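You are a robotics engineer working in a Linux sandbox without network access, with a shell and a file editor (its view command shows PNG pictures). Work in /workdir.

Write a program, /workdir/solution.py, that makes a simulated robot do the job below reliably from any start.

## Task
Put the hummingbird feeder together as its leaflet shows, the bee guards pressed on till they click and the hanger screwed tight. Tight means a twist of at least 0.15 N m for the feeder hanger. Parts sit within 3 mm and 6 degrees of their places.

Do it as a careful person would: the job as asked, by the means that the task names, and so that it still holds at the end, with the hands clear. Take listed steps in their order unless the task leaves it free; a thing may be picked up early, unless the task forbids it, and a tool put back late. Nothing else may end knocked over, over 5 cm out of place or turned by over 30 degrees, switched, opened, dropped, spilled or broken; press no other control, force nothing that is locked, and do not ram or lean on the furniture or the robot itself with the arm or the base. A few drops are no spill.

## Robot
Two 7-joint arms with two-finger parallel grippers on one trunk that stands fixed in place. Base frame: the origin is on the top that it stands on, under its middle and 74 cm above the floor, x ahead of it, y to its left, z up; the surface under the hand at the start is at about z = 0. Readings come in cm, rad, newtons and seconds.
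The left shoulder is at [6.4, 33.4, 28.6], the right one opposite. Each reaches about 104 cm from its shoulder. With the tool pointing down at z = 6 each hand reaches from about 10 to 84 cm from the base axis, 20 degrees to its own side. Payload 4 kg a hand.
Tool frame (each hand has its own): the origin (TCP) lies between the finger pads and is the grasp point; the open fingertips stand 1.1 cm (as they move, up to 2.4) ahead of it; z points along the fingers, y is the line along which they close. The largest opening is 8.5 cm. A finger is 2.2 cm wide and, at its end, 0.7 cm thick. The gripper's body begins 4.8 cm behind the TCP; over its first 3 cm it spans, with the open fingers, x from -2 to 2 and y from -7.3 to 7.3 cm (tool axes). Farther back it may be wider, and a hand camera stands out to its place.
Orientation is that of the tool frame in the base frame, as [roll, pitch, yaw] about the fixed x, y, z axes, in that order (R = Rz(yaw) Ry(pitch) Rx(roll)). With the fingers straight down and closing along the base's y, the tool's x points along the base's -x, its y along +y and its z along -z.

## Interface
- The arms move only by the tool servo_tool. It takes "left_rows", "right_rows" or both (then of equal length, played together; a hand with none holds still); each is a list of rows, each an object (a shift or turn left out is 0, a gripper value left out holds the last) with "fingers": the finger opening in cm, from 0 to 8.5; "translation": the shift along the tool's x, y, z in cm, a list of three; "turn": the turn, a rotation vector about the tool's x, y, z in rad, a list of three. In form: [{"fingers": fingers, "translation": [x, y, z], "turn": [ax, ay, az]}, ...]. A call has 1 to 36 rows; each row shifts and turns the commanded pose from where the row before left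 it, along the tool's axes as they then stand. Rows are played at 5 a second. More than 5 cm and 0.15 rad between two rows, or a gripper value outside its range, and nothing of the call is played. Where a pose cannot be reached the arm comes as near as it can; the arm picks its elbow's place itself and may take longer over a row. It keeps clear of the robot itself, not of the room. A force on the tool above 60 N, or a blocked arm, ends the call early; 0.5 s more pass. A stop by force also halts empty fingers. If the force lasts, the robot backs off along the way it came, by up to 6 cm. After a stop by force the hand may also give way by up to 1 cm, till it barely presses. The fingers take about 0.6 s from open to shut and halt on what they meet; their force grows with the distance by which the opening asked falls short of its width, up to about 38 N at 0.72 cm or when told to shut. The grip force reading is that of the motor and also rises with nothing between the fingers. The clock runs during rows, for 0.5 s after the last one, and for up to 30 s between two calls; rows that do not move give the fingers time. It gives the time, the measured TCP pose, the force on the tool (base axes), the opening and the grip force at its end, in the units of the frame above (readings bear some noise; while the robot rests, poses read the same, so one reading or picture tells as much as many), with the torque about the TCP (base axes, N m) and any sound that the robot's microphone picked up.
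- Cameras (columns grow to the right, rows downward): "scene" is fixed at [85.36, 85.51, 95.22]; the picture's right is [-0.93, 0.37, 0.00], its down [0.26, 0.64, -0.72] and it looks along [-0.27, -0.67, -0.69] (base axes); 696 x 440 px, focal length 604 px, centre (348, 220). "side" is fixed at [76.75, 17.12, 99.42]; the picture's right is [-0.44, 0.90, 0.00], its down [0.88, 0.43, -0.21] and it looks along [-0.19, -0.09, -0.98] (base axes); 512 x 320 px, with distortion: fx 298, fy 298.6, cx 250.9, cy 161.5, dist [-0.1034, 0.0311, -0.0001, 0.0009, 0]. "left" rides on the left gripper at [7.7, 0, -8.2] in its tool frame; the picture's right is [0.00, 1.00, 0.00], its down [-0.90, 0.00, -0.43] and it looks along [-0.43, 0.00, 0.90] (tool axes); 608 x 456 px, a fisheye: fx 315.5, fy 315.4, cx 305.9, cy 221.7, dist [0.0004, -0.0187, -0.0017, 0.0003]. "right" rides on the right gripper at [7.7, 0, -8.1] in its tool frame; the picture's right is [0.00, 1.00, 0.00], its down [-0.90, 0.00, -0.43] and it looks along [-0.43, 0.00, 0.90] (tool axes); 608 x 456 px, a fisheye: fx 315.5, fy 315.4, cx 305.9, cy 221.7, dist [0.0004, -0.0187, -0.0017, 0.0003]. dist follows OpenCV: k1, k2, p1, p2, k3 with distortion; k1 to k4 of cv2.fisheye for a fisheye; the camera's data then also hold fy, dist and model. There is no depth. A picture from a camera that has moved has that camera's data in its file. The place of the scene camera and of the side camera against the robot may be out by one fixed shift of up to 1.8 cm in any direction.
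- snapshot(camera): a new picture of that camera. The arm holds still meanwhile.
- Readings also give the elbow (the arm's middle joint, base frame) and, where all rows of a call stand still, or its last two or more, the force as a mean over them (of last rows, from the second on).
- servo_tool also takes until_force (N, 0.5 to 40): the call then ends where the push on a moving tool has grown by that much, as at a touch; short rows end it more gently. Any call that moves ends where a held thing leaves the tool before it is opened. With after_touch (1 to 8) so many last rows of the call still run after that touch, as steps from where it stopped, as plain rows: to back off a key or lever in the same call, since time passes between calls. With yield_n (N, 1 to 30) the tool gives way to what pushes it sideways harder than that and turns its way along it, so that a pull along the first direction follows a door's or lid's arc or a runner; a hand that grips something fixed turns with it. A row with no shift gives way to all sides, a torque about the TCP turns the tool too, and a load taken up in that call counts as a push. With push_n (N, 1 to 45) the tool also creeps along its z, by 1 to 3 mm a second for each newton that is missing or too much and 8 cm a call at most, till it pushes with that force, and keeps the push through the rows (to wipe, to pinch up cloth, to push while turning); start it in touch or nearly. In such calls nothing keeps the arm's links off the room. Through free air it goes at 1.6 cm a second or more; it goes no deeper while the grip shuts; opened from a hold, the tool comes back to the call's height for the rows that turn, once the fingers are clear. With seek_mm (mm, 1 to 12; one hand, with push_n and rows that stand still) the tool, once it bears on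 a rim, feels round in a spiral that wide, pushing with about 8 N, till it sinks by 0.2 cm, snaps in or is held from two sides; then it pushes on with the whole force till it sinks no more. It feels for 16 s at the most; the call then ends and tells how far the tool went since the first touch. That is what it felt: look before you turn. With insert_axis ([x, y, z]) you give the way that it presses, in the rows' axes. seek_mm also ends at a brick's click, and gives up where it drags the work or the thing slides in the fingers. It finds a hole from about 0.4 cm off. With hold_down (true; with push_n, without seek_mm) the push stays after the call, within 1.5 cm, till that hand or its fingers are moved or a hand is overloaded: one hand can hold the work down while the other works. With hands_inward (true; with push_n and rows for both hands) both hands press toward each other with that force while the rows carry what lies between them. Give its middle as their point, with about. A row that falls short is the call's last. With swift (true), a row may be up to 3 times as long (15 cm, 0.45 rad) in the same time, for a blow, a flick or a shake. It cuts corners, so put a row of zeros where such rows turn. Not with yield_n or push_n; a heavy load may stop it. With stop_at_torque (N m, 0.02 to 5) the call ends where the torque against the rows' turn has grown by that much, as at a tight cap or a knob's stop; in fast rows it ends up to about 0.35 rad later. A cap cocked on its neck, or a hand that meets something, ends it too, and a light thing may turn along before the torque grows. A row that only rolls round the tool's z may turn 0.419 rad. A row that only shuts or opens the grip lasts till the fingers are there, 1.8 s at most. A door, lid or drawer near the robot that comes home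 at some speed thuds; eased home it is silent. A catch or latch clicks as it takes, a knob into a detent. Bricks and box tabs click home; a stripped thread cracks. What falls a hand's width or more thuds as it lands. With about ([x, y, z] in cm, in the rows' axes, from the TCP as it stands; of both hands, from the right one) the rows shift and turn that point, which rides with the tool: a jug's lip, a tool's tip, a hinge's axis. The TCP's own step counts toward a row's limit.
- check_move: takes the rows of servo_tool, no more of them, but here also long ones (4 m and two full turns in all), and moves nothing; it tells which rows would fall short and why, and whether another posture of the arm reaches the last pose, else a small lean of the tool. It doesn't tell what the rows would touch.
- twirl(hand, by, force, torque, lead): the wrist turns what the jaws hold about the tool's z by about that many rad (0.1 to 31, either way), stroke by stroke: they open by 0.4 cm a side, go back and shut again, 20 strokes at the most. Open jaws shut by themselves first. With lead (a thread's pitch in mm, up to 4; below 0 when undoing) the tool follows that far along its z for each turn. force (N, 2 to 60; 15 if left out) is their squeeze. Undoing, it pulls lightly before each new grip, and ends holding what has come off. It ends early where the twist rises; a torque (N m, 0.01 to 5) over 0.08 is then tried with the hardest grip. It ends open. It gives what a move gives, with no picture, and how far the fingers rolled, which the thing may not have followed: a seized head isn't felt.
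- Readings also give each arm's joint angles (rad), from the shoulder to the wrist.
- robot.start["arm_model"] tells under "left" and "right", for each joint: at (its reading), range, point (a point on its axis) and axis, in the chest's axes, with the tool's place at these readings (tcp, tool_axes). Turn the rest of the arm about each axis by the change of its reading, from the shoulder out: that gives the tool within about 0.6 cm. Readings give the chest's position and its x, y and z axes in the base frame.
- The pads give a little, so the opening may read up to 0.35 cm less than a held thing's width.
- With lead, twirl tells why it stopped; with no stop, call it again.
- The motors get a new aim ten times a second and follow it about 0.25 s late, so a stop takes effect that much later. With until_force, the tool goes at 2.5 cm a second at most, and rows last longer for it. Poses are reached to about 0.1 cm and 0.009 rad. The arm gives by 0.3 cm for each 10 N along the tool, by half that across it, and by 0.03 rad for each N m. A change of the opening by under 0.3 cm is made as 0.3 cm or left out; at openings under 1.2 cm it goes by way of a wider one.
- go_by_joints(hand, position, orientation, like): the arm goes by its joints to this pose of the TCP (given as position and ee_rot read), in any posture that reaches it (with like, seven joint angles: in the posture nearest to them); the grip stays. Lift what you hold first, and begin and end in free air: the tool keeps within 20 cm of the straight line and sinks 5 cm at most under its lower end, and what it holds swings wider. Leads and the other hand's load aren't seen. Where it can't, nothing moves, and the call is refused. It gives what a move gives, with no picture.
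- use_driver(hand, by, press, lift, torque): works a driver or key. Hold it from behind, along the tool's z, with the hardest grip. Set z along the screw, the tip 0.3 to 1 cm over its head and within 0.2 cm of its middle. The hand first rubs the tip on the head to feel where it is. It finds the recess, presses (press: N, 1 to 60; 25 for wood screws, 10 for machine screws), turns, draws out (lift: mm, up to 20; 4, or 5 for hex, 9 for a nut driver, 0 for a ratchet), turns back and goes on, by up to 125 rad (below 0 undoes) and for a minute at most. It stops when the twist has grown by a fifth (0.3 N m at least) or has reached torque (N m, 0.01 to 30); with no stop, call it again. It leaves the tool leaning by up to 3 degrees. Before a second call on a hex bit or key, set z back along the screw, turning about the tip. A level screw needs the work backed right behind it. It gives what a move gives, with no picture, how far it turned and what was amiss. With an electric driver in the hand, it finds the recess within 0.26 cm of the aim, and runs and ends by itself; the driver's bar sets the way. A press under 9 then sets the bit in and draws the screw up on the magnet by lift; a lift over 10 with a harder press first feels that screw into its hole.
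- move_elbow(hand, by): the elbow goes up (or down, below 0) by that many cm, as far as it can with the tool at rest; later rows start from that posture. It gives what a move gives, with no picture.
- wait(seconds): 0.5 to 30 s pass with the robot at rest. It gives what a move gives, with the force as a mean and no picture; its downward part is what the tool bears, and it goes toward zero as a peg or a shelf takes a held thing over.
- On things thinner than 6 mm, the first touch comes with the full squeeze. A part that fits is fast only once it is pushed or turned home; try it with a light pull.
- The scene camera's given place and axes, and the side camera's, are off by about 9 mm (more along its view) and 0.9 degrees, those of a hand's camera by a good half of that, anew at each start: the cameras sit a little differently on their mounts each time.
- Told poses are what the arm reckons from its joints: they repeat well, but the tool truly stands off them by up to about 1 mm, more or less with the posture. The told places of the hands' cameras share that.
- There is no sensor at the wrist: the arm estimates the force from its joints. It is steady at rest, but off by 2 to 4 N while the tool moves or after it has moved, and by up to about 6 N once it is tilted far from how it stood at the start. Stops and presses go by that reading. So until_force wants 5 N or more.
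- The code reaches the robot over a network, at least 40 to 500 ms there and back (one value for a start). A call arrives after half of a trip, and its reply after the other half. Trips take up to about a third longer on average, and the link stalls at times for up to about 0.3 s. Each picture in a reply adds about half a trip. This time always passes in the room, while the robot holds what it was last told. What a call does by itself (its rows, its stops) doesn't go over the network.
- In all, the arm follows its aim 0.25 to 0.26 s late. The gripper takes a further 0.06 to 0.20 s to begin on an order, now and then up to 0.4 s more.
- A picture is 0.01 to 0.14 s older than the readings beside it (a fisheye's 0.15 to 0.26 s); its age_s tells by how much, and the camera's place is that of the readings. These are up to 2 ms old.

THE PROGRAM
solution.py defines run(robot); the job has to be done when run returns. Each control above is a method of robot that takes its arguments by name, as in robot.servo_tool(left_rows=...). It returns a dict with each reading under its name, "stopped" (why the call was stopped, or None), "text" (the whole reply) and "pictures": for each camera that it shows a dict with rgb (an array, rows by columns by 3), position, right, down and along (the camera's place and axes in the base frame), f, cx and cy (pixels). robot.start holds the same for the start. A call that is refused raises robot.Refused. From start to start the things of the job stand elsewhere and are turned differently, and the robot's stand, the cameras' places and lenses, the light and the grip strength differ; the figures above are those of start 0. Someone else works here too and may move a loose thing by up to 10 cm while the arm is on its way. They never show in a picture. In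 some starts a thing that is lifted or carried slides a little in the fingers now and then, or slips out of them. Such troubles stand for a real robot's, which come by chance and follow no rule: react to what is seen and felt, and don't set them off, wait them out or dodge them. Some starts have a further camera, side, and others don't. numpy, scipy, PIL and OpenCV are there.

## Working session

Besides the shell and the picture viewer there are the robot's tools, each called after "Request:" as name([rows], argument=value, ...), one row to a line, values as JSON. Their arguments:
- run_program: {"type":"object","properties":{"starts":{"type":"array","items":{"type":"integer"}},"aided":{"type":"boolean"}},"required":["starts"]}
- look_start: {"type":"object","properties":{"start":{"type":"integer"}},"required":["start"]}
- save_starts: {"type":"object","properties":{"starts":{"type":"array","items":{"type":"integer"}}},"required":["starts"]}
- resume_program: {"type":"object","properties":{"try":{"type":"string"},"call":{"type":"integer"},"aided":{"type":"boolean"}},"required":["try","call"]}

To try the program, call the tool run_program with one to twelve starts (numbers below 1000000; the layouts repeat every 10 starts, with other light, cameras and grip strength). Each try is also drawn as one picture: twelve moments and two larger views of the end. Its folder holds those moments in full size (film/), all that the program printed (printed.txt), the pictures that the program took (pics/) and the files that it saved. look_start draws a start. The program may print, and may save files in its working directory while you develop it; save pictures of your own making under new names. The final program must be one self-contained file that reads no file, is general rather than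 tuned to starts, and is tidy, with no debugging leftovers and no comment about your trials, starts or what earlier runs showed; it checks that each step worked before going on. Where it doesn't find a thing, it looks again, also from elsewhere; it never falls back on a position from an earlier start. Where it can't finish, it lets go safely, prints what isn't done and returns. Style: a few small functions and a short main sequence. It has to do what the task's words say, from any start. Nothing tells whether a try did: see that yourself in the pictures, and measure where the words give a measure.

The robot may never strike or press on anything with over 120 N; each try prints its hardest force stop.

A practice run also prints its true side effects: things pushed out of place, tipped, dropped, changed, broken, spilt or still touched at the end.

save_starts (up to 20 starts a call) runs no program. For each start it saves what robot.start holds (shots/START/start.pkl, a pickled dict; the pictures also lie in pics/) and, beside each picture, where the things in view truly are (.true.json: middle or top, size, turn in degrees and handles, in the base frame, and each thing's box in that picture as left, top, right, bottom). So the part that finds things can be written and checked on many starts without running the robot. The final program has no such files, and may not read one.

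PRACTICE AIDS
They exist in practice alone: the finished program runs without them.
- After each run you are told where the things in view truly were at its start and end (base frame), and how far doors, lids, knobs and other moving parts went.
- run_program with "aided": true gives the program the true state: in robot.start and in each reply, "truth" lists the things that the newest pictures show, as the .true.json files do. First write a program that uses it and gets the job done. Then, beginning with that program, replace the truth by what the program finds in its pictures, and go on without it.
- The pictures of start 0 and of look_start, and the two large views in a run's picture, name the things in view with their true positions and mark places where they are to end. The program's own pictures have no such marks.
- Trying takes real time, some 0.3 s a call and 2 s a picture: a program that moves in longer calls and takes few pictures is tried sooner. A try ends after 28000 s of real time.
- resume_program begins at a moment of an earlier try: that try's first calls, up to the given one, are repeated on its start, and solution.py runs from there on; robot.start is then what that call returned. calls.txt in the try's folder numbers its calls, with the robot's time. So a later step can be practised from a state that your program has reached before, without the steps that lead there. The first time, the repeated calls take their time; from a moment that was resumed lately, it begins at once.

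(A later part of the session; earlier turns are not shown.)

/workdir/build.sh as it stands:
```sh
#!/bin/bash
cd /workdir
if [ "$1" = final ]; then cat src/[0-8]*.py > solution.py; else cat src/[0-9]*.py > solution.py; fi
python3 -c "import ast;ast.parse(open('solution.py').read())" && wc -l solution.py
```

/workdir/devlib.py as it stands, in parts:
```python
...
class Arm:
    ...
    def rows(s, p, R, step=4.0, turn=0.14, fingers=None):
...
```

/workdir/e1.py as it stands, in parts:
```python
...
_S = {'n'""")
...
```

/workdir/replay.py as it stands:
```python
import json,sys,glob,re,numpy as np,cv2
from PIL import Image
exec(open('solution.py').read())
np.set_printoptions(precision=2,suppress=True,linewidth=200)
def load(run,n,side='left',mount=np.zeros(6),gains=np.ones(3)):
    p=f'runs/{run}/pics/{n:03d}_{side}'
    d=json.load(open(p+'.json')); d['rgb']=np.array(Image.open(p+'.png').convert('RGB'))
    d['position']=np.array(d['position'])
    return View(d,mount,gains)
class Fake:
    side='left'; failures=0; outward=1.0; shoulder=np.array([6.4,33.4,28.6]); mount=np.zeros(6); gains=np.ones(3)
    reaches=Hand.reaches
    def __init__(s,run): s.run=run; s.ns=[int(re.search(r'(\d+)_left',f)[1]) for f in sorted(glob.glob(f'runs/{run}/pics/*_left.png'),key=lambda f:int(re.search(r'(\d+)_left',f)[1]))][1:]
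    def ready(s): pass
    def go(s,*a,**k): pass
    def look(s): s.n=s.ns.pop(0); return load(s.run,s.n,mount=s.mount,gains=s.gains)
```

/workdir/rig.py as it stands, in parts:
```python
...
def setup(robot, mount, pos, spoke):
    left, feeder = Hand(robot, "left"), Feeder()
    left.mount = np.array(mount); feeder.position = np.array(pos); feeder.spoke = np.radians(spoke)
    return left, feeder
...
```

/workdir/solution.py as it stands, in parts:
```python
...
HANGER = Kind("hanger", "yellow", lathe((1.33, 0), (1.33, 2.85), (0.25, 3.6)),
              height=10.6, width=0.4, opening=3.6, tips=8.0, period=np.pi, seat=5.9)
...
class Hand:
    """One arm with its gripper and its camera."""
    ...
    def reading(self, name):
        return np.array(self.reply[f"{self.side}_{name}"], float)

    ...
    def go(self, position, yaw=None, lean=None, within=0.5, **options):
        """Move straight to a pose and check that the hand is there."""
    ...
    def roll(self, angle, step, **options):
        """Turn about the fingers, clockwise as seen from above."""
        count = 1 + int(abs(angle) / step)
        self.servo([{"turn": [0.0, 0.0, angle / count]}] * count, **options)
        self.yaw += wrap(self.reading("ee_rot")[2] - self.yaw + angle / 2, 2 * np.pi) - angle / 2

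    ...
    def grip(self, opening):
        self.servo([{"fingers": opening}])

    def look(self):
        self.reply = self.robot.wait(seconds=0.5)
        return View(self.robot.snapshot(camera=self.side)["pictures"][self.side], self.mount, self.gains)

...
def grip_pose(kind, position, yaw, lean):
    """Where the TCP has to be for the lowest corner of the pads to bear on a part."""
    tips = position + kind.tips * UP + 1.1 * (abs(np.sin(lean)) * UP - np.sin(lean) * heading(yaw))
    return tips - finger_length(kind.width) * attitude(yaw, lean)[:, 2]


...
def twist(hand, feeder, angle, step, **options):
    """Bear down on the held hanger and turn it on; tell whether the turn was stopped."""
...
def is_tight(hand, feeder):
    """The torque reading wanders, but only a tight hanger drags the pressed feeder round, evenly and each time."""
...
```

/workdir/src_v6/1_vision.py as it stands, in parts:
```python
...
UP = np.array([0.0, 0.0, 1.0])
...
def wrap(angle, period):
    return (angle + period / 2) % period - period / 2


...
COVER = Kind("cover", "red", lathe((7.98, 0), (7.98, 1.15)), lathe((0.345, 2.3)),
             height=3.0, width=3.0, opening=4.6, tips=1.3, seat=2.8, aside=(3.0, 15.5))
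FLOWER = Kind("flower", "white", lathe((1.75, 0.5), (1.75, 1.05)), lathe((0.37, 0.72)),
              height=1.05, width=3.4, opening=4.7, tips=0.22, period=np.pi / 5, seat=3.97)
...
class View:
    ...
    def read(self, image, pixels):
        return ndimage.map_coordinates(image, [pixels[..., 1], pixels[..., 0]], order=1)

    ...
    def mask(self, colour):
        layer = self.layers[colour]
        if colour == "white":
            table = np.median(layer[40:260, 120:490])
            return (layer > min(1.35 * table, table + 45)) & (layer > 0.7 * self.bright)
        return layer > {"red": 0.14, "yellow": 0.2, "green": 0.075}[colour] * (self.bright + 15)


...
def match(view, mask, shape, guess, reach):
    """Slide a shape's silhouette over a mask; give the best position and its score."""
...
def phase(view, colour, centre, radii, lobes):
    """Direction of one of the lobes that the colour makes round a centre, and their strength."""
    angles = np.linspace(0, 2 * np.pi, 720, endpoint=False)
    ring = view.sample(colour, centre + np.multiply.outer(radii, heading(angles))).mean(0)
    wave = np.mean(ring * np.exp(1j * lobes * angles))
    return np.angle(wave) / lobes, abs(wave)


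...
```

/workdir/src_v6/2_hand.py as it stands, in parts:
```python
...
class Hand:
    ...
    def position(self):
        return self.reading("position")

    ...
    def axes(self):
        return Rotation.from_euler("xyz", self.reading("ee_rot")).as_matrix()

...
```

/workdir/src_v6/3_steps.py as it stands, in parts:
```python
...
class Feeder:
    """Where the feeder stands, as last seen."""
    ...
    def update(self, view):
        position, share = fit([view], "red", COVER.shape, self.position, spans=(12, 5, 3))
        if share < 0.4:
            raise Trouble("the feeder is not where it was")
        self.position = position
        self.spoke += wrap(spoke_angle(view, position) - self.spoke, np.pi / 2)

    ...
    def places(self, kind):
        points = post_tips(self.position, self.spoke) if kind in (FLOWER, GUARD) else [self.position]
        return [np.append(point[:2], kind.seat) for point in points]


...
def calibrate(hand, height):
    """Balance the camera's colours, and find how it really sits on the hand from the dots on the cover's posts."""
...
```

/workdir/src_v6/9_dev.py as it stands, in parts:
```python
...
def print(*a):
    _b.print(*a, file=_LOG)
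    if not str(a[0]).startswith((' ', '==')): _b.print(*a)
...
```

View /workdir/v/m82.png

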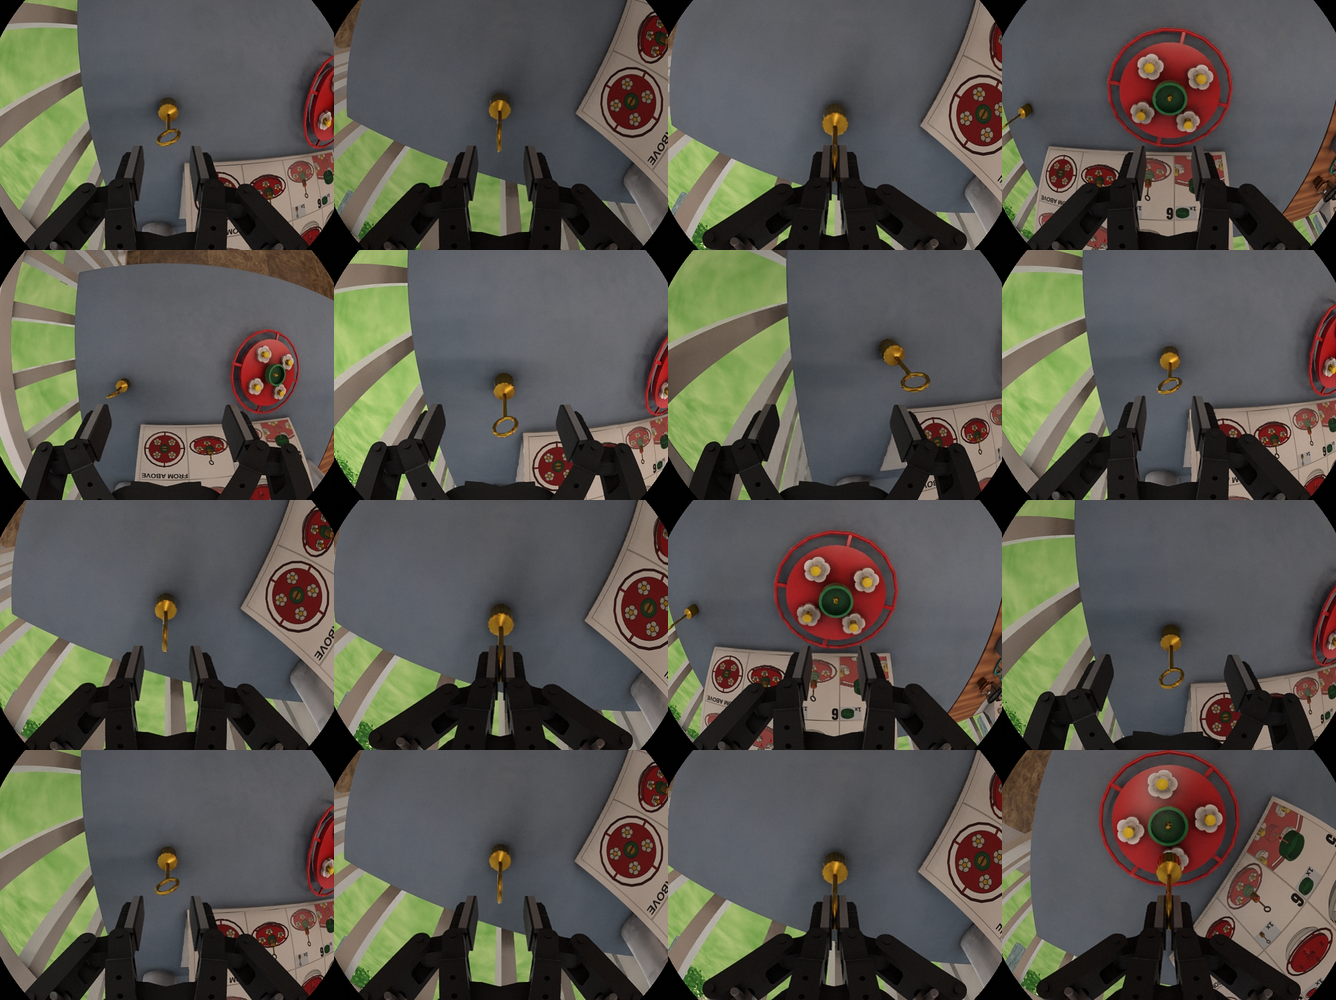

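Request:
run_program(starts=[1000,2311,4522,7733,12844,35955,90166,150277,333388,612499,777771,901234], aided=false)

```text
start 1000: the program ran to its end; ended at 914 s after 678 calls; force stops 0; side effects: none; picture: runs/042_start1000/film.png
truly, at the start (base frame, cm): nectar basin middle [48.4, -3.8, 3.4], turned 78.0 degrees; feeder cover middle [52.0, -30.0, 1.5], turned 67.0 degrees; feeder flower middle [61.4, 9.2, 0.5], turned 98.0 degrees; feeder flower middle [54.7, 10.4, 0.5], turned 92.0 degrees; feeder flower middle [47.1, 9.4, 0.5], turned 144.0 degrees; feeder flower middle [48.3, 19.5, 0.5], turned 160.0 degrees; ant moat middle [57.2, 28.9, 0.9], turned 92.0 degrees; bee guard middle [37.3, 3.4, 0.8], turned 86.0 degrees; bee guard middle [39.9, 22.0, 0.8], turned 94.0 degrees; bee guard middle [35.8, 13.3, 0.8], turned 87.0 degrees; bee guard middle [39.1, 14.6, 0.8], turned 77.0 degrees; feeder hanger middle [40.1, 28.3, 5.3], turned 86.0 degrees; feeder leaflet middle [21.2, 2.6, 13.3], turned 96.0 degrees
truly, at the end (base frame, cm): nectar basin middle [47.7, -3.8, 3.4], turned 59.0 degrees; feeder cover middle [47.7, -3.7, 4.3], turned 48.0 degrees; feeder flower middle [48.0, -8.9, 4.5], turned 46.0 degrees; feeder flower middle [47.5, 1.4, 4.5], turned 49.0 degrees; feeder flower middle [52.9, -3.4, 4.5], turned 120.0 degrees; feeder flower middle [42.6, -4.1, 4.5], turned 119.0 degrees; ant moat middle [47.7, -3.8, 6.0], turned 72.0 degrees; bee guard middle [52.9, -3.4, 5.5], turned 67.0 degrees; bee guard middle [48.0, -8.9, 5.5], turned 74.0 degrees; bee guard middle [47.4, 1.5, 5.5], turned 68.0 degrees; bee guard middle [42.5, -4.0, 5.5], turned 57.0 degrees; feeder hanger middle [47.7, -3.8, 10.9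], turned 55.0 degrees; pulp cup middle [32.0, -56.2, 3.5], turned 90.0 degrees; juice cup middle [34.5, -66.8, 3.5], turned 90.0 degrees; juicer auger middle [15.5, -55.8, 3.5], turned 90.0 degrees; feeder leaflet middle [21.2, 2.6, 13.3], turned 96.0 degrees
The feeder is put together.

start 2311: the program ran to its end; ended at 1119 s after 788 calls; force stops 0; side effects: none; picture: runs/042_start2311/film.png
truly, at the start (base frame, cm): nectar basin middle [41.9, -7.2, 3.4], turned 82.0 degrees; feeder cover middle [45.3, -33.4, 1.5], turned 91.0 degrees; feeder flower middle [56.2, -1.2, 0.5], turned 89.0 degrees; feeder flower middle [59.0, 8.7, 0.5], turned 125.0 degrees; feeder flower middle [51.5, 8.4, 0.5], turned 107.0 degrees; feeder flower middle [45.4, 6.5, 0.5], turned 171.0 degrees; ant moat middle [46.2, 30.1, 0.9], turned 97.0 degrees; bee guard middle [34.3, 5.5, 0.8], turned 127.0 degrees; bee guard middle [48.4, 21.7, 0.8], turned 91.0 degrees; bee guard middle [39.2, 3.6, 0.8], turned 81.0 degrees; bee guard middle [35.9, 15.6, 0.8], turned 86.0 degrees; feeder hanger middle [36.9, 22.0, 5.3], turned 124.0 degrees; feeder leaflet middle [18.5, -3.2, 13.3], turned 94.0 degrees
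truly, at the end (base frame, cm): nectar basin middle [43.0, -10.9, 3.4], turned 30.0 degrees; feeder cover middle [43.1, -10.9, 4.3], turned 40.0 degrees; feeder flower middle [42.6, -16.1, 4.5], turned 43.0 degrees; feeder flower middle [48.2, -11.4, 4.5], turned 40.0 degrees; feeder flower middle [43.5, -5.8, 4.5], turned 36.0 degrees; feeder flower middle [37.9, -10.5, 4.5], turned 109.0 degrees; ant moat middle [43.0, -10.9, 6.0], turned 44.0 degrees; bee guard middle [43.5, -5.7, 5.5], turned 76.0 degrees; bee guard middle [48.2, -11.4, 5.5], turned 40.0 degrees; bee guard middle [37.9, -10.5, 5.5], turned 29.0 degrees; bee guard middle [42.6, -16.1, 5.5], turned 34.0 degrees; feeder hanger middle [43.0, -10.9, 10.9], turned 61.0 degrees; pulp cup middle [32.0, -56.2, 3.5], turned 90.0 degrees; juice cup middle [34.5, -66.8, 3.5], turned 90.0 degrees; juicer auger middle [15.5, -55.8, 3.5], turned 90.0 degrees
put_all: the flower is not where it was
put_all: there is no room for the bee guard
The feeder is put together.

start 4522: the program ran to its end; ended at 1003 s after 708 calls; force stops 0; side effects: none; picture: runs/042_start4522/film.png
truly, at the start (base frame, cm): nectar basin middle [45.4, -2.8, 3.4], turned 98.0 degrees; feeder cover middle [43.0, -29.5, 1.5], turned 79.0 degrees; feeder flower middle [61.0, 1.0, 0.5], turned 63.0 degrees; feeder flower middle [58.5, 12.7, 0.5], turned 137.0 degrees; feeder flower middle [50.7, 10.9, 0.5], turned 113.0 degrees; feeder flower middle [47.3, 17.8, 0.5], turned 154.0 degrees; ant moat middle [59.1, 26.4, 0.9], turned 81.0 degrees; bee guard middle [44.9, 8.5, 0.8], turned 119.0 degrees; bee guard middle [41.0, 16.0, 0.8], turned 112.0 degrees; bee guard middle [37.7, 12.2, 0.8],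 turned 95.0 degrees; bee guard middle [35.2, 20.0, 0.8], turned 109.0 degrees; feeder hanger middle [42.8, 30.3, 5.3], turned 112.0 degrees; pulp cup middle [32.0, -56.2, 3.5], turned 90.0 degrees; juice cup middle [34.5, -66.8, 3.5], turned 90.0 degrees
truly, at the end (base frame, cm): nectar basin middle [49.0, -6.0, 3.4], turned 60.0 degrees; feeder cover middle [49.0, -6.0, 4.3], turned 41.0 degrees; feeder flower middle [49.4, -0.8, 4.5], turned 44.0 degrees; feeder flower middle [54.1, -6.3, 4.5], turned 114.0 degrees; feeder flower middle [48.7, -11.2, 4.5], turned 111.0 degrees; feeder flower middle [43.9, -5.6, 4.5], turned 113.0 degrees; ant moat middle [48.9, -6.0, 6.0], turned 42.0 degrees; bee guard middle [49.4, -0.8, 5.5], turned 80.0 degrees; bee guard middle [54.2, -6.3, 5.5], turned 73.0 degrees; bee guard middle [48.6, -11.1, 5.5], turned 62.0 degrees; bee guard middle [43.8, -5.6, 5.5], turned 71.0 degrees; feeder hanger middle [49.0, -6.0, 10.9], turned 63.0 degrees; pulp cup middle [32.0, -56.2, 3.5], turned 90.0 degrees; feeder leaflet middle [22.4, 6.3, 13.3], turned 90.0 degrees; juice cup middle [34.5, -66.8, 3.5], turned 90.0 degrees; juicer auger middle [15.5, -55.8, 3.5], turned 90.0 degrees
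put_all: the bee guard is not where it was
The feeder is put together.

start 7733: the program ran to its end; ended at 836 s after 651 calls; force stops 0; side effects: none; picture: runs/042_start7733/film.png
truly, at the start (base frame, cm): nectar basin middle [46.9, -4.2, 3.4], turned 98.0 degrees; feeder cover middle [50.9, -29.5, 1.5], turned 99.0 degrees; feeder flower middle [59.1, 5.9, 0.5], turned 99.0 degrees; feeder flower middle [64.8, 12.3, 0.5], turned 110.0 degrees; feeder flower middle [48.2, 9.6, 0.5], turned 134.0 degrees; feeder flower middle [54.9, 13.0, 0.5], turned 121.0 degrees; ant moat middle [48.7, 25.1, 0.9], turned 123.0 degrees; bee guard middle [53.3, 7.3, 0.8], turned 70.0 degrees; bee guard middle [40.5, 14.9, 0.8], turned 109.0 degrees; bee guard middle [35.4, 14.2, 0.8], turned 123.0 degrees; bee guard middle [35.5, 6.7, 0.8], turned 73.0 degrees; feeder hanger middle [34.6, 27.6, 5.3], turned 90.0 degrees; feeder leaflet middle [21.3, -2.1, 13.3], turned 91.0 degrees
truly, at the end (base frame, cm): nectar basin middle [47.5, -3.9, 3.4], turned 59.0 degrees; feeder cover middle [47.6, -3.9, 4.3], turned 58.0 degrees; feeder flower middle [52.6, -2.8, 4.5], turned 58.0 degrees; feeder flower middle [46.5, 1.1, 4.5], turned 57.0 degrees; feeder flower middle [42.5, -5.1, 4.5], turned 58.0 degrees; feeder flower middle [48.7, -9.0, 4.5], turned 58.0 degrees; ant moat middle [47.5, -4.0, 6.0], turned 82.0 degrees; bee guard middle [48.7, -9.0, 5.5], turned 30.0 degrees; bee guard middle [52.6, -2.8, 5.5], turned 68.0 degrees; bee guard middle [46.4, 1.1, 5.5], turned 82.0 degrees; bee guard middle [42.5, -5.1, 5.5], turned 32.0 degrees; feeder hanger middle [47.5, -3.9, 10.9], turned 38.0 degrees; pulp cup middle [32.0, -56.2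, 3.5], turned 90.0 degrees; juice cup middle [34.5, -66.8, 3.5], turned 90.0 degrees; juicer auger middle [15.5, -55.8, 3.5], turned 90.0 degrees; feeder leaflet middle [21.3, -2.1, 13.3], turned 91.0 degrees
The feeder is put together.

start 12844: the program ran to its end; ended at 888 s after 634 calls; force stops 0; side effects: none; picture: runs/042_start12844/film.png
truly, at the start (base frame, cm): nectar basin middle [45.6, -4.7, 3.4], turned 98.0 degrees; feeder cover middle [47.5, -29.9, 1.5], turned 62.0 degrees; feeder flower middle [59.6, 7.7, 0.5], turned 115.0 degrees; feeder flower middle [59.1, 14.5, 0.5], turned 116.0 degrees; feeder flower middle [50.2, 8.6, 0.5], turned 130.0 degrees; feeder flower middle [48.6, 15.9, 0.5], turned 126.0 degrees; ant moat middle [55.4, 27.4, 0.9], turned 122.0 degrees; bee guard middle [42.8, 6.4, 0.8], turned 78.0 degrees; bee guard middle [39.7, 12.6, 0.8], turned 109.0 degrees; bee guard middle [31.8, 9.8, 0.8], turned 117.0 degrees; bee guard middle [36.0, 9.9, 0.8], turned 75.0 degrees; feeder hanger middle [32.6, 21.3, 5.3], turned 90.0 degrees; feeder leaflet middle [17.3, 4.8, 13.3], turned 86.0 degrees
truly, at the end (base frame, cm): nectar basin middle [45.7, -4.7, 3.4], turned 69.0 degrees; feeder cover middle [45.7, -4.7, 4.3], turned 38.0 degrees; feeder flower middle [40.5, -4.0, 4.5], turned 108.0 degrees; feeder flower middle [45.1, -9.8, 4.5], turned 108.0 degrees; feeder flower middle [50.8, -5.3, 4.5], turned 109.0 degrees; feeder flower middle [46.3, 0.4, 4.5], turned 114.0 degrees; ant moat middle [45.7, -4.7, 6.0], turned 94.0 degrees; bee guard middle [40.5, -4.1, 5.5], turned 50.0 degrees; bee guard middle [46.3, 0.5, 5.5], turned 81.0 degrees; bee guard middle [45.1, -9.8, 5.5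], turned 88.0 degrees; bee guard middle [50.8, -5.3, 5.5], turned 46.0 degrees; feeder hanger middle [45.7, -4.7, 10.9], turned 44.0 degrees; pulp cup middle [32.0, -56.2, 3.5], turned 90.0 degrees; juice cup middle [34.5, -66.8, 3.5], turned 90.0 degrees; juicer auger middle [15.5, -55.8, 3.5], turned 90.0 degrees; feeder leaflet middle [17.3, 4.8, 13.3], turned 86.0 degrees
The feeder is put together.

start 35955: the program ran to its end; ended at 912 s after 706 calls; force stops 0; side effects: none; picture: runs/042_start35955/film.png
truly, at the start (base frame, cm): nectar basin middle [47.9, -4.2, 3.4], turned 61.0 degrees; feeder cover middle [45.6, -31.2, 1.5], turned 119.0 degrees; feeder flower middle [56.2, 10.0, 0.5], turned 83.0 degrees; feeder flower middle [58.6, 21.6, 0.5], turned 112.0 degrees; feeder flower middle [46.1, 10.8, 0.5], turned 128.0 degrees; feeder flower middle [46.0, 17.9, 0.5], turned 127.0 degrees; ant moat middle [48.5, 26.0, 0.9], turned 113.0 degrees; bee guard middle [40.1, 9.8, 0.8], turned 105.0 degrees; bee guard middle [37.8, 21.5, 0.8], turned 109.0 degrees; bee guard middle [33.5, 5.6, 0.8], turned 68.0 degrees; bee guard middle [32.4, 11.5, 0.8], turned 106.0 degrees; feeder hanger middle [40.8, 30.6, 5.3], turned 74.0 degrees; feeder leaflet middle [17.7, -0.8, 13.3], turned 96.0 degrees
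truly, at the end (base frame, cm): nectar basin middle [48.1, -4.2, 3.4], turned 40.0 degrees; feeder cover middle [48.2, -4.2, 4.3], turned 91.0 degrees; feeder flower middle [44.6, -7.9, 4.5], turned 90.0 degrees; feeder flower middle [52.0, -7.8, 4.5], turned 90.0 degrees; feeder flower middle [44.5, -0.6, 4.5], turned 90.0 degrees; feeder flower middle [51.8, -0.4, 4.5], turned 91.0 degrees; ant moat middle [48.2, -4.2, 6.0], turned 91.0 degrees; bee guard middle [51.9, -7.8, 5.5], turned 82.0 degrees; bee guard middle [44.6, -7.9, 5.5], turned 86.0 degrees; bee guard middle [44.4, -0.6, 5.5], turned 46.0 degrees; bee guard middle [51.8, -0.4, 5.5], turned 85.0 degrees; feeder hanger middle [48.1, -4.2, 10.9], turned 39.0 degrees; pulp cup middle [32.0, -56.2, 3.5], turned 90.0 degrees; juice cup middle [34.5, -66.8, 3.5], turned 90.0 degrees; juicer auger middle [15.5, -55.8, 3.5], turned 90.0 degrees
put_all: the bee guard is not where it was
The feeder is put together.

start 90166: the program ran to its end; ended at 983 s after 630 calls; force stops 0; side effects: none; picture: runs/042_start90166/film.png
truly, at the start (base frame, cm): nectar basin middle [45.7, -3.2, 3.4], turned 90.0 degrees; feeder cover middle [50.3, -31.0, 1.5], turned 124.0 degrees; feeder flower middle [64.8, 1.4, 0.5], turned 115.0 degrees; feeder flower middle [63.5, 18.3, 0.5], turned 111.0 degrees; feeder flower middle [56.0, 11.6, 0.5], turned 131.0 degrees; feeder flower middle [54.4, 20.5, 0.5], turned 141.0 degrees; ant moat middle [47.9, 28.4, 0.9], turned 81.0 degrees; bee guard middle [34.3, 3.7, 0.8], turned 66.0 degrees; bee guard middle [43.2, 19.2, 0.8], turned 118.0 degrees; bee guard middle [35.9, 10.5, 0.8], turned 82.0 degrees; bee guard middle [47.2, 11.4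, 0.8], turned 58.0 degrees; feeder hanger middle [40.8, 25.7, 5.3], turned 77.0 degrees; feeder leaflet middle [16.2, 3.8, 13.3], turned 88.0 degrees
truly, at the end (base frame, cm): nectar basin middle [46.5, -2.7, 3.4], turned 71.0 degrees; feeder cover middle [46.5, -2.7, 4.3], turned 105.0 degrees; feeder flower middle [43.9, -7.2, 4.5], turned 105.0 degrees; feeder flower middle [51.0, -5.4, 4.5], turned 106.0 degrees; feeder flower middle [42.1, -0.1, 4.5], turned 109.0 degrees; feeder flower middle [49.2, 1.7, 4.5], turned 109.0 degrees; ant moat middle [46.5, -2.7, 6.0], turned 61.0 degrees; bee guard middle [51.0, -5.4, 5.5], turned 46.0 degrees; bee guard middle [42.0, -0.1, 5.5], turned 99.0 degrees; bee guard middle [43.9, -7.2, 5.5], turned 62.0 degrees; bee guard middle [49.2, 1.7, 5.5], turned 40.0 degrees; feeder hanger middle [46.5, -2.7, 10.9], turned 43.0 degrees; pulp cup middle [32.0, -56.2, 3.5], turned 90.0 degrees; juice cup middle [34.5, -66.8, 3.5], turned 90.0 degrees; juicer auger middle [15.5, -55.8, 3.5], turned 90.0 degrees
The feeder is put together.

start 150277: the program ran to its end; ended at 933 s after 654 calls; force stops 0; side effects: none; picture: runs/042_start150277/film.png
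truly, at the start (base frame, cm): nectar basin middle [45.5, -5.7, 3.4], turned 68.0 degrees; feeder cover middle [53.4, -28.8, 1.5], turned 87.0 degrees; feeder flower middle [65.9, 5.1, 0.5], turned 104.0 degrees; feeder flower middle [59.1, 17.9, 0.5], turned 122.0 degrees; feeder flower middle [57.4, 9.7, 0.5], turned 155.0 degrees; feeder flower middle [46.9, 14.5, 0.5], turned 127.0 degrees; ant moat middle [50.0, 31.0, 0.9], turned 80.0 degrees; bee guard middle [41.0, 9.5, 0.8], turned 94.0 degrees; bee guard middle [48.1, 6.6, 0.8], turned 88.0 degrees; bee guard middle [36.5, 9.9, 0.8], turned 88.0 degrees; bee guard middle [40.5, 17.3, 0.8], turned 93.0 degrees; feeder hanger middle [39.5, 21.9, 5.3], turned 78.0 degrees; feeder leaflet middle [20.1, 0.2, 13.3], turned 91.0 degrees
truly, at the end (base frame, cm): nectar basin middle [46.1, -6.0, 3.4], turned 47.0 degrees; feeder cover middle [46.1, -6.0, 4.3], turned 64.0 degrees; feeder flower middle [47.8, -10.9, 4.5], turned 62.0 degrees; feeder flower middle [41.2, -7.8, 4.5], turned 137.0 degrees; feeder flower middle [44.5, -1.1, 4.5], turned 136.0 degrees; feeder flower middle [51.0, -4.4, 4.5], turned 135.0 degrees; ant moat middle [46.1, -6.0, 6.0], turned 55.0 degrees; bee guard middle [44.4, -1.1, 5.5], turned 72.0 degrees; bee guard middle [41.2, -7.7, 5.5], turned 66.0 degrees; bee guard middle [47.8, -10.9, 5.5], turned 66.0 degrees; bee guard middle [51.0, -4.3, 5.5], turned 73.0 degrees; feeder hanger middle [46.1, -6.0, 10.9], turned 43.0 degrees; pulp cup middle [32.0, -56.2, 3.5], turned 90.0 degrees; juice cup middle [34.5, -66.8, 3.5], turned 90.0 degrees; juicer auger middle [15.5, -55.8, 3.5], turned 90.0 degrees
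The feeder is put together.

start 333388: the program ran to its end; ended at 834 s after 656 calls; force stops 0; side effects: none; picture: runs/042_start333388/film.png
truly, at the start (base frame, cm): nectar basin middle [47.8, -5.4, 3.4], turned 122.0 degrees; feeder cover middle [44.8, -29.9, 1.5], turned 106.0 degrees; feeder flower middle [55.8, 10.5, 0.5], turned 89.0 degrees; feeder flower middle [54.4, 17.9, 0.5], turned 115.0 degrees; feeder flower middle [47.8, 10.9, 0.5], turned 123.0 degrees; feeder flower middle [46.9, 19.5, 0.5], turned 132.0 degrees; ant moat middle [63.3, 16.2, 0.9], turned 66.0 degrees; bee guard middle [42.3, 13.1, 0.8], turned 115.0 degrees; bee guard middle [33.3, 14.3, 0.8], turned 64.0 degrees; bee guard middle [34.0, -1.1, 0.8], turned 97.0 degrees; bee guard middle [31.3, 20.0, 0.8], turned 66.0 degrees; feeder hanger middle [41.4, 26.8, 5.3], turned 123.0 degrees; feeder leaflet middle [19.6, -6.2, 13.3], turned 93.0 degrees
truly, at the end (base frame, cm): nectar basin middle [47.8, -4.8, 3.4], turned 102.0 degrees; feeder cover middle [47.9, -4.8, 4.3], turned 90.0 degrees; feeder flower middle [51.6, -8.4, 4.5], turned 91.0 degrees; feeder flower middle [44.3, -8.4, 4.5], turned 89.0 degrees; feeder flower middle [51.5, -1.1, 4.5], turned 91.0 degrees; feeder flower middle [44.3, -1.1, 4.5], turned 91.0 degrees; ant moat middle [47.9, -4.8, 6.0], turned 45.0 degrees; bee guard middle [51.6, -1.1, 5.5], turned 93.0 degrees; bee guard middle [44.2, -8.5, 5.5], turned 44.0 degrees; bee guard middle [44.2, -1.1, 5.5], turned 76.0 degrees; bee guard middle [51.6, -8.4, 5.5], turned 45.0 degrees; feeder hanger middle [47.8, -4.8, 10.9], turned 91.0 degrees; pulp cup middle [32.0, -56.2, 3.5], turned 90.0 degrees; juice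 cup middle [34.5, -66.8, 3.5], turned 90.0 degrees; juicer auger middle [15.5, -55.8, 3.5], turned 90.0 degrees; feeder leaflet middle [19.6, -6.2, 13.3], turned 93.0 degrees
The feeder is put together.

start 612499: the program ran to its end; ended at 1053 s after 645 calls; force stops 0; side effects: none; picture: runs/042_start612499/film.png
truly, at the start (base frame, cm): nectar basin middle [49.8, -5.3, 3.4], turned 98.0 degrees; feeder cover middle [53.3, -27.8, 1.5], turned 104.0 degrees; feeder flower middle [56.3, 11.2, 0.5], turned 81.0 degrees; feeder flower middle [64.8, 6.0, 0.5], turned 99.0 degrees; feeder flower middle [49.3, 9.7, 0.5], turned 129.0 degrees; feeder flower middle [47.6, 17.5, 0.5], turned 150.0 degrees; ant moat middle [50.9, 29.4, 0.9], turned 114.0 degrees; bee guard middle [43.0, 7.3, 0.8], turned 112.0 degrees; bee guard middle [42.9, 19.5, 0.8], turned 89.0 degrees; bee guard middle [36.5, 8.4, 0.8], turned 121.0 degrees; bee guard middle [37.6, 20.2, 0.8], turned 85.0 degrees; feeder hanger middle [29.0, 24.5, 5.3], turned 74.0 degrees; feeder leaflet middle [20.5, -3.6, 13.3], turned 82.0 degrees
truly, at the end (base frame, cm): nectar basin middle [50.0, -5.5, 3.4], turned -91.0 degrees; feeder cover middle [50.0, -5.4, 4.3], turned -84.0 degrees; feeder flower middle [53.3, -1.4, 4.5], turned -74.0 degrees; feeder flower middle [46.0, -2.2, 4.5], turned -78.0 degrees; feeder flower middle [46.7, -9.4, 4.5], turned -81.0 degrees; feeder flower middle [54.0, -8.7, 4.5], turned 1.0 degrees; ant moat middle [50.1, -5.5, 6.0], turned -75.0 degrees; bee guard middle [53.3, -1.4, 5.5], turned -76.0 degrees; bee guard middle [54.0, -8.7, 5.5], turned -100.0 degrees; bee guard middle [46.7, -9.5, 5.5], turned -68.0 degrees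; bee guard middle [46.0, -2.2, 5.5], turned -105.0 degrees; feeder hanger middle [50.0, -5.5, 10.9], turned -127.0 degrees; pulp cup middle [32.0, -56.2, 3.5], turned 90.0 degrees; juice cup middle [34.5, -66.8, 3.5], turned 90.0 degrees; juicer auger middle [15.5, -55.8, 3.5], turned 90.0 degrees; feeder leaflet middle [20.5, -3.6, 13.3], turned 82.0 degrees
The feeder is put together.

start 777771: the program ran to its end; ended at 1143 s after 694 calls; force stops 0; side effects: none; picture: runs/042_start777771/film.png
truly, at the start (base frame, cm): nectar basin middle [41.9, -7.2, 3.4], turned 82.0 degrees; feeder cover middle [45.3, -33.4, 1.5], turned 91.0 degrees; feeder flower middle [56.2, -1.2, 0.5], turned 89.0 degrees; feeder flower middle [59.0, 8.7, 0.5], turned 125.0 degrees; feeder flower middle [51.5, 8.4, 0.5], turned 107.0 degrees; feeder flower middle [45.4, 6.5, 0.5], turned 171.0 degrees; ant moat middle [46.2, 30.1, 0.9], turned 97.0 degrees; bee guard middle [34.3, 5.5, 0.8], turned 127.0 degrees; bee guard middle [48.4, 21.7, 0.8], turned 91.0 degrees; bee guard middle [39.2, 3.6, 0.8], turned 81.0 degrees; bee guard middle [35.9, 15.6, 0.8], turned 86.0 degrees; feeder hanger middle [36.9, 22.0, 5.3], turned 124.0 degrees; feeder leaflet middle [18.5, -3.2, 13.3], turned 94.0 degrees
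truly, at the end (base frame, cm): nectar basin middle [38.2, -6.8, 3.4], turned 32.0 degrees; feeder cover middle [38.3, -6.8, 4.3], turned 42.0 degrees; feeder flower middle [38.5, -1.6, 4.5], turned 43.0 degrees; feeder flower middle [38.1, -11.9, 4.5], turned 43.0 degrees; feeder flower middle [33.1, -6.6, 4.5], turned 37.0 degrees; feeder flower middle [43.4, -7.1, 4.5], turned 115.0 degrees; ant moat middle [38.3, -6.9, 6.0], turned 54.0 degrees; bee guard middle [38.0, -12.0, 5.5], turned 76.0 degrees; bee guard middle [43.5, -7.0, 5.5], turned 40.0 degrees; bee guard middle [38.5, -1.6, 5.5], turned 33.0 degrees; bee guard middle [33.1, -6.5, 5.5], turned 35.0 degrees; feeder hanger middle [38.2, -6.8, 10.9], turned 61.0 degrees; pulp cup middle [32.0, -56.2, 3.5], turned 90.0 degrees; juice cup middle [34.5, -66.8, 3.5], turned 90.0 degrees; juicer auger middle [15.5, -55.8, 3.5], turned 90.0 degrees
tighten: the hanger's ring is not in the fingers
The feeder is put together.

start 901234: the program ran to its end; ended at 1252 s after 784 calls; force stops 0; side effects: none; picture: runs/042_start901234/film.png
truly, at the start (base frame, cm): nectar basin middle [45.6, -4.7, 3.4], turned 98.0 degrees; feeder cover middle [47.5, -29.9, 1.5], turned 62.0 degrees; feeder flower middle [59.5, 7.7, 0.5], turned 115.0 degrees; feeder flower middle [59.1, 14.5, 0.5], turned 116.0 degrees; feeder flower middle [50.2, 8.6, 0.5], turned 130.0 degrees; feeder flower middle [48.6, 15.9, 0.5], turned 126.0 degrees; ant moat middle [55.4, 27.4, 0.9], turned 122.0 degrees; bee guard middle [42.8, 6.5, 0.8], turned 78.0 degrees; bee guard middle [39.7, 12.6, 0.8], turned 109.0 degrees; bee guard middle [31.7, 9.8, 0.8], turned 117.0 degrees; bee guard middle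 [36.0, 9.9, 0.8], turned 75.0 degrees; feeder hanger middle [32.6, 21.3, 5.3], turned 90.0 degrees; feeder leaflet middle [17.3, 4.8, 13.3], turned 86.0 degrees
truly, at the end (base frame, cm): nectar basin middle [42.4, -5.3, 3.4], turned 70.0 degrees; feeder cover middle [42.4, -5.2, 4.3], turned 39.0 degrees; feeder flower middle [37.3, -4.7, 4.5], turned 111.0 degrees; feeder flower middle [41.8, -10.4, 4.5], turned 110.0 degrees; feeder flower middle [42.9, -0.1, 4.5], turned 112.0 degrees; feeder flower middle [47.5, -5.8, 4.5], turned 114.0 degrees; ant moat middle [42.3, -5.3, 6.0], turned 93.0 degrees; bee guard middle [47.6, -5.8, 5.5], turned 50.0 degrees; bee guard middle [37.2, -4.7, 5.5], turned 82.0 degrees; bee guard middle [41.9, -10.4, 5.5], turned 85.0 degrees; bee guard middle [42.9, -0.1, 5.5], turned 46.0 degrees; feeder hanger middle [42.4, -5.3, 10.9], turned 49.0 degrees; pulp cup middle [32.0, -56.2, 3.5], turned 90.0 degrees; juice cup middle [34.5, -66.8, 3.5], turned 90.0 degrees; juicer auger middle [15.5, -55.8, 3.5], turned 90.0 degrees
put_cover: the right hand was stopped: stopped in row 4 (right hand): the held thing left the tool; the commanded pose is now the measured one
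put_all: the left hand was stopped: stopped in row 4 (left hand): the held thing left the tool; the commanded pose is now the measured one
tighten: the hanger's ring is not in the fingers
The feeder is put together.
```

```bash
cd /workdir; cat > t72.py <<'EOF'
exec(open("replay.py").read())
for run,pos in (('042_start612499',[50,-5.4,2.8]),('042_start777771',[41.9,-7.2,2.8]),('042_start901234',[45.6,-4.7,2.8])):
    h=Fake(run); calibrate(h,COVER.seat)
    L=[l.split() for l in open(f'runs/{run}/calls.txt')]
    snaps=[l for l in L if l[3]=='snapshot']
    print(run)
    for n,l in list(zip(h.ns[::-1],snaps[::-1]))[:15][::-1]:
        v=load(run,n,mount=h.mount,gains=h.gains)
        f=Feeder(); f.position=match(v,v.mask('red'),COVER.shape,np.array(pos),90)[0]
        try: f.update(v)
        except Trouble: print('  ',n,'?'); continue
        ya=np.degrees(np.arctan2(-v.axes[0,0]*-1,-v.axes[1,0]))
        fl=[np.degrees(wrap(phase(v,'white',p+FLOWER.height*UP,[1.55,1.7,1.9],5)[0]-f.spoke,np.pi/10)) for p in f.places(FLOWER)]
        print('  ',n,'call',l[0],l[1],'eye z %.0f yaw %.0f'%(v.eye[2],ya),f.position[:2],'spoke %.0f'%np.degrees(f.spoke),np.round(fl).tolist())
EOF
python3 t72.py
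```

```text
042_start612499
   581 call 527 844.2 eye z 38 yaw -0 [49.99 -6.24] spoke 22 [8.0, -6.0, 9.0, 6.0]
   584 call 530 848.6 eye z 38 yaw -0 [49.98 -5.72] spoke 15 [-0.0, 3.0, 1.0, -1.0]
   587 call 533 852.4 eye z 38 yaw -1 [49.93 -5.41] spoke 15 [0.0, 3.0, 1.0, -2.0]
   590 ?
   594 call 540 867.4 eye z 22 yaw 76 [51.3  -4.08] spoke -39 [-8.0, -6.0, 5.0, 1.0]
   598 call 544 873.2 eye z 18 yaw 76 [51.2  -4.24] spoke -28 [5.0, 6.0, -4.0, -3.0]
   605 call 550 884.1 eye z 26 yaw 76 [49.89 -5.42] spoke 15 [-1.0, 3.0, -1.0, -2.0]
   612 call 557 893.1 eye z 24 yaw 76 [49.94 -5.42] spoke 15 [-1.0, 2.0, -4.0, -1.0]
   617 call 562 901.3 eye z 29 yaw -0 [49.89 -5.36] spoke 15 [-0.0, 2.0, 2.0, -2.0]
   620 call 565 904.6 eye z 29 yaw -0 [49.9  -5.37] spoke 15 [-0.0, 2.0, 2.0, -2.0]
   658 call 601 978.1 eye z 24 yaw 47 [49.91 -5.48] spoke 14 [-1.0, 4.0, 9.0, -2.0]
   663 call 606 985.1 eye z 24 yaw 33 [49.92 -5.51] spoke 14 [-0.0, 4.0, -0.0, -2.0]
   690 call 632 1032.4 eye z 24 yaw 81 [49.79 -5.59] spoke 34 [-8.0, 6.0, -3.0, -5.0]
   695 call 637 1039.3 eye z 24 yaw 67 [49.86 -5.54] spoke 20 [-8.0, 5.0, -3.0, -5.0]
   700 call 642 1046.3 eye z 24 yaw 52 [49.89 -5.56] spoke 6 [-8.0, 6.0, 3.0, -5.0]
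042_start777771
   652 call 597 977.5 eye z 24 yaw -7 [42.07 -6.96] spoke 3 [0.0, 1.0, -4.0, 0.0]
   672 call 616 1010.8 eye z 24 yaw 64 [42.16 -6.58] spoke -5 [0.0, 1.0, -4.0, 1.0]
   677 call 621 1018.1 eye z 24 yaw 50 [42.28 -6.61] spoke -5 [0.0, 1.0, -7.0, 0.0]
   690 call 633 1041.3 eye z 24 yaw -28 [41.51 -6.1 ] spoke -22 [1.0, 4.0, -5.0, 1.0]
   695 call 638 1048.1 eye z 24 yaw -42 [41.56 -5.98] spoke -24 [1.0, -6.0, -5.0, 1.0]
   700 call 643 1054.8 eye z 24 yaw -89 [41.51 -5.17] spoke -24 [1.0, 8.0, -4.0, 2.0]
   705 call 648 1062.5 eye z 24 yaw -103 [41.71 -5.18] spoke -26 [0.0, -7.0, -4.0, 1.0]
   715 call 658 1081.1 eye z 29 yaw 0 [37.94 -6.94] spoke -9 [1.0, 1.0, -4.0, 1.0]
   721 call 664 1092.1 eye z 38 yaw 0 [37.74 -7.62] spoke -4 [-8.0, -1.0, -8.0, -5.0]
   725 call 667 1096.0 eye z 38 yaw 0 [37.87 -7.18] spoke -8 [1.0, 4.0, 5.0, 1.0]
   728 call 670 1100.4 eye z 38 yaw -0 [38.   -6.94] spoke -9 [2.0, 3.0, -1.0, 2.0]
   731 call 673 1104.1 eye z 29 yaw -0 [38.08 -6.96] spoke -9 [1.0, 2.0, -4.0, 1.0]
   739 call 681 1121.8 eye z 24 yaw -91 [38.12 -6.6 ] spoke -24 [1.0, 3.0, -4.0, 1.0]
   744 call 686 1128.9 eye z 24 yaw -105 [38.17 -6.71] spoke -33 [0.0, -1.0, -4.0, 1.0]
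   749 call 691 1136.0 eye z 24 yaw -120 [38.31 -6.66] spoke 42 [-1.0, -5.0, 0.0, 0.0]
042_start901234
   735 call 677 1071.6 eye z 25 yaw 57 [45.58 -4.4 ] spoke -24 [3.0, 1.0, -2.0, -1.0]
   740 call 682 1078.3 eye z 25 yaw 9 [45.67 -4.37] spoke -23 [3.0, 1.0, 6.0, -1.0]
   745 call 687 1085.0 eye z 25 yaw -6 [45.71 -4.28] spoke -23 [3.0, 1.0, 4.0, -1.0]
   757 call 699 1105.0 eye z 25 yaw 67 [45.5  -4.58] spoke -22 [3.0, 1.0, -1.0, -0.0]
   762 call 704 1111.6 eye z 25 yaw 52 [45.31 -4.6 ] spoke -22 [3.0, 2.0, -0.0, -2.0]
   775 call 716 1134.4 eye z 25 yaw 32 [45.71 -4.27] spoke -24 [2.0, 2.0, -4.0, -1.0]
   780 call 721 1141.2 eye z 25 yaw 17 [45.77 -4.31] spoke -24 [3.0, 2.0, -6.0, -2.0]
   800 call 741 1181.9 eye z 30 yaw -0 [42.17 -5.31] spoke -37 [2.0, -0.0, 5.0, -2.0]
   807 call 747 1192.6 eye z 39 yaw -0 [42.14 -5.85] spoke -34 [-1.0, -5.0, 8.0, 1.0]
   810 call 750 1196.9 eye z 39 yaw 0 [42.27 -5.44] spoke -37 [2.0, 1.0, -0.0, 0.0]
   813 call 753 1200.6 eye z 39 yaw 0 [42.33 -5.32] spoke -37 [2.0, 0.0, 3.0, -1.0]
   816 call 756 1204.2 eye z 30 yaw -0 [42.3  -5.34] spoke -37 [3.0, 1.0, -0.0, -3.0]
   831 call 771 1232.3 eye z 25 yaw 77 [42.14 -5.31] spoke -25 [1.0, 1.0, -1.0, -1.0]
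   836 call 776 1239.2 eye z 25 yaw 63 [42.32 -5.23] spoke -37 [2.0, 1.0, 1.0, -2.0]
   841 call 781 1245.9 eye z 25 yaw 48 [42.24 -5.26] spoke 39 [1.0, -0.0, -1.0, 2.0]
```

```bash
cd /workdir; cat rigF.py; sed -n '606,633p' runs/042_start612499/calls.txt | awk '{printf "%s@%s%s ",$1,$2,substr($4,1,2)}'; echo; sed -n '643,660p' runs/042_start777771/calls.txt | awk '{printf "%s@%s%s ",$1,$2,substr($4,1,2)}'; echo; sed -n '721,742p' runs/042_start901234/calls.txt | awk '{printf "%s@%s%s ",$1,$2,substr($4,1,2)}'
cat > t73.py <<'EOF'
exec(open("replay.py").read())
for run in ('042_start612499','042_start777771','042_start901234'):
    h=Fake(run); calibrate(h,COVER.seat); print(run,h.mount.round(5).tolist(),h.gains.round(4).tolist())
EOF
echo; python3 t73.py
```

```text
def run(robot):
    left, feeder = setup(robot, [0.015, -0.087, 0.315, 0.004, -0.003, -0.004], [46.4, -4.3, 2.8], 9.0)
    left.let_go()
    print('RESULT', persist(left, tighten, feeder))
    left.look(); left.park()
606@985.1sn 607@986.7se 608@989.2se 609@990.6se 610@991.9se 611@995.2se 612@996.3se 613@997.9se 614@999.3se 615@1002.8se 616@1004.2se 617@1005.7se 618@1009.0se 619@1010.1se 620@1011.7se 621@1013.1se 622@1016.8se 623@1018.9se 624@1020.9se 625@1024.1se 626@1025.2se 627@1026.8se 628@1028.1se 629@1029.3se 630@1030.5se 631@1032.0wa 632@1032.4sn 633@1034.0se 
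643@1054.8sn 644@1056.4se 645@1058.5se 646@1060.6se 647@1062.1wa 648@1062.5sn 649@1064.0se 650@1068.0se 651@1070.0se 652@1071.5se 653@1073.1wa 654@1074.7se 655@1076.1se 656@1079.0se 657@1080.5wa 658@1081.1sn 659@1082.7se 660@1084.1se 
721@1141.2sn 722@1142.8se 723@1145.9se 724@1148.0se 725@1149.5se 726@1153.3se 727@1155.2se 728@1157.5se 729@1158.9se 730@1162.5se 731@1163.8se 732@1165.3se 733@1169.1se 734@1170.2se 735@1172.5se 736@1174.0wa 737@1175.3se 738@1176.8se 739@1180.0se 740@1181.5wa 741@1181.9sn 742@1183.4se 
042_start612499 [0.0483, -0.43841, 0.26566, -0.00367, -0.01179, 0.00427] [1.0025, 1.0, 1.0339]
042_start777771 [0.32288, -0.25978, 0.0051, 0.00664, -0.00024, 0.00072] [0.9113, 1.0, 1.0818]
042_start901234 [0.58827, -0.08556, -0.57061, 0.00754, -0.00082, 0.00233] [0.9674, 1.0, 0.9948]
```

```bash
cd /workdir; cat > rigG.py <<'EOF'
_sv2 = Hand.servo
def _sv3(self, rows, **o):
    _sv2(self, rows, **o)
    t = self.robot.snapshot(camera='scene').get('truth', [])
    print('       rows', len(rows), rows[0].get('fingers', ''), 'yaw %.0f' % np.degrees(self.reading('ee_rot')[2]), [(i['name'].split()[-1][:3], i['centre'], i['yaw'], i['tilt']) for i in t if 'basin' in i['name'] or 'hanger' in i['name']])
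Hand.servo = _sv3
def rest(hand, feeder, z, opened):
    for _ in range(4):
        if opened:
            hand.go(np.append(feeder.position[:2], z), within=0.15, until_force=10)
            hand.grip(0.0)
            if abs(hand.reading("width") - HANGER.width) > 0.25:
                print('MISSED'); return
        for _ in range(8):
            if not opened and hand.yaw < -1.2: break
            if twist(hand, feeder, hand.yaw + 1.6, 0.3, stop_at_torque=0.19) and is_tight(hand, feeder):
                print('TIGHT'); return
            if hand.yaw < -1.2:
                break
        hand.grip(HANGER.opening)
        hand.roll(-np.pi, 0.4)
        opened = True
def run(robot):
    robot.start = dict(robot.start, **robot.wait(seconds=0.5))
    left, feeder = setup(robot, MOUNT, POS, SPOKE); left.gains = np.array(GAINS)
    _S['verbose'] = True
    feeder.update(left.look())
    rest(left, feeder, grip_pose(HANGER, feeder.places(HANGER)[0], 0.0, 0.0)[2], False)
EOF
./build.sh; cat rig.py rigG.py >> solution.py; echo 'MOUNT,GAINS,POS,SPOKE=[0.32288, -0.25978, 0.0051, 0.00664, -0.00024, 0.00072],[0.9113, 1.0, 1.0818],[41.7,-5.2,2.8],-26' >> solution.py
```

```text
1092 solution.py
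```

Request:
resume_program(try="042_start777771", call=646, aided=true)

```text
start 777771: the program ran to its end; ended at 1077 s after 11 calls; force stops 0; side effects: none; picture: runs/043_start777771/film.png
truly, at the start (base frame, cm): nectar basin middle [41.9, -7.2, 3.4], turned 82.0 degrees; feeder cover middle [45.3, -33.4, 1.5], turned 91.0 degrees; feeder flower middle [56.2, -1.2, 0.5], turned 89.0 degrees; feeder flower middle [59.0, 8.7, 0.5], turned 125.0 degrees; feeder flower middle [51.5, 8.4, 0.5], turned 107.0 degrees; feeder flower middle [45.4, 6.5, 0.5], turned 171.0 degrees; ant moat middle [46.2, 30.1, 0.9], turned 97.0 degrees; bee guard middle [34.3, 5.5, 0.8], turned 127.0 degrees; bee guard middle [48.4, 21.7, 0.8], turned 91.0 degrees; bee guard middle [39.2, 3.6, 0.8], turned 81.0 degrees; bee guard middle [35.9, 15.6, 0.8], turned 86.0 degrees; feeder hanger middle [36.9, 22.0, 5.3], turned 124.0 degrees; feeder leaflet middle [18.5, -3.2, 13.3], turned 94.0 degrees
truly, at the end (base frame, cm): nectar basin middle [38.2, -6.9, 3.4], turned 71.0 degrees; feeder cover middle [38.2, -6.9, 4.3], turned 81.0 degrees; feeder flower middle [35.2, -2.7, 4.5], turned 82.0 degrees; feeder flower middle [41.3, -11.0, 4.5], turned 82.0 degrees; feeder flower middle [34.0, -9.9, 4.5], turned 76.0 degrees; feeder flower middle [42.4, -3.8, 4.5], turned 154.0 degrees; ant moat middle [38.1, -6.9, 6.1], turned 94.0 degrees; bee guard middle [41.3, -11.0, 5.5], turned 115.0 degrees; bee guard middle [42.4, -3.8, 5.5], turned 80.0 degrees; bee guard middle [35.1, -2.7, 5.5], turned 72.0 degrees; bee guard middle [34.0, -10.0, 5.5], turned 74.0 degrees; feeder hanger middle [38.2, -6.9, 11.0], turned -84.0 degrees; feeder leaflet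 middle [18.5, -3.2, 13.3], turned 94.0 degrees; pulp cup middle [32.0, -56.2, 3.5], turned 90.0 degrees; juice cup middle [34.5, -66.8, 3.5], turned 90.0 degrees; juicer auger middle [15.5, -55.8, 3.5], turned 90.0 degrees
MISSED
```

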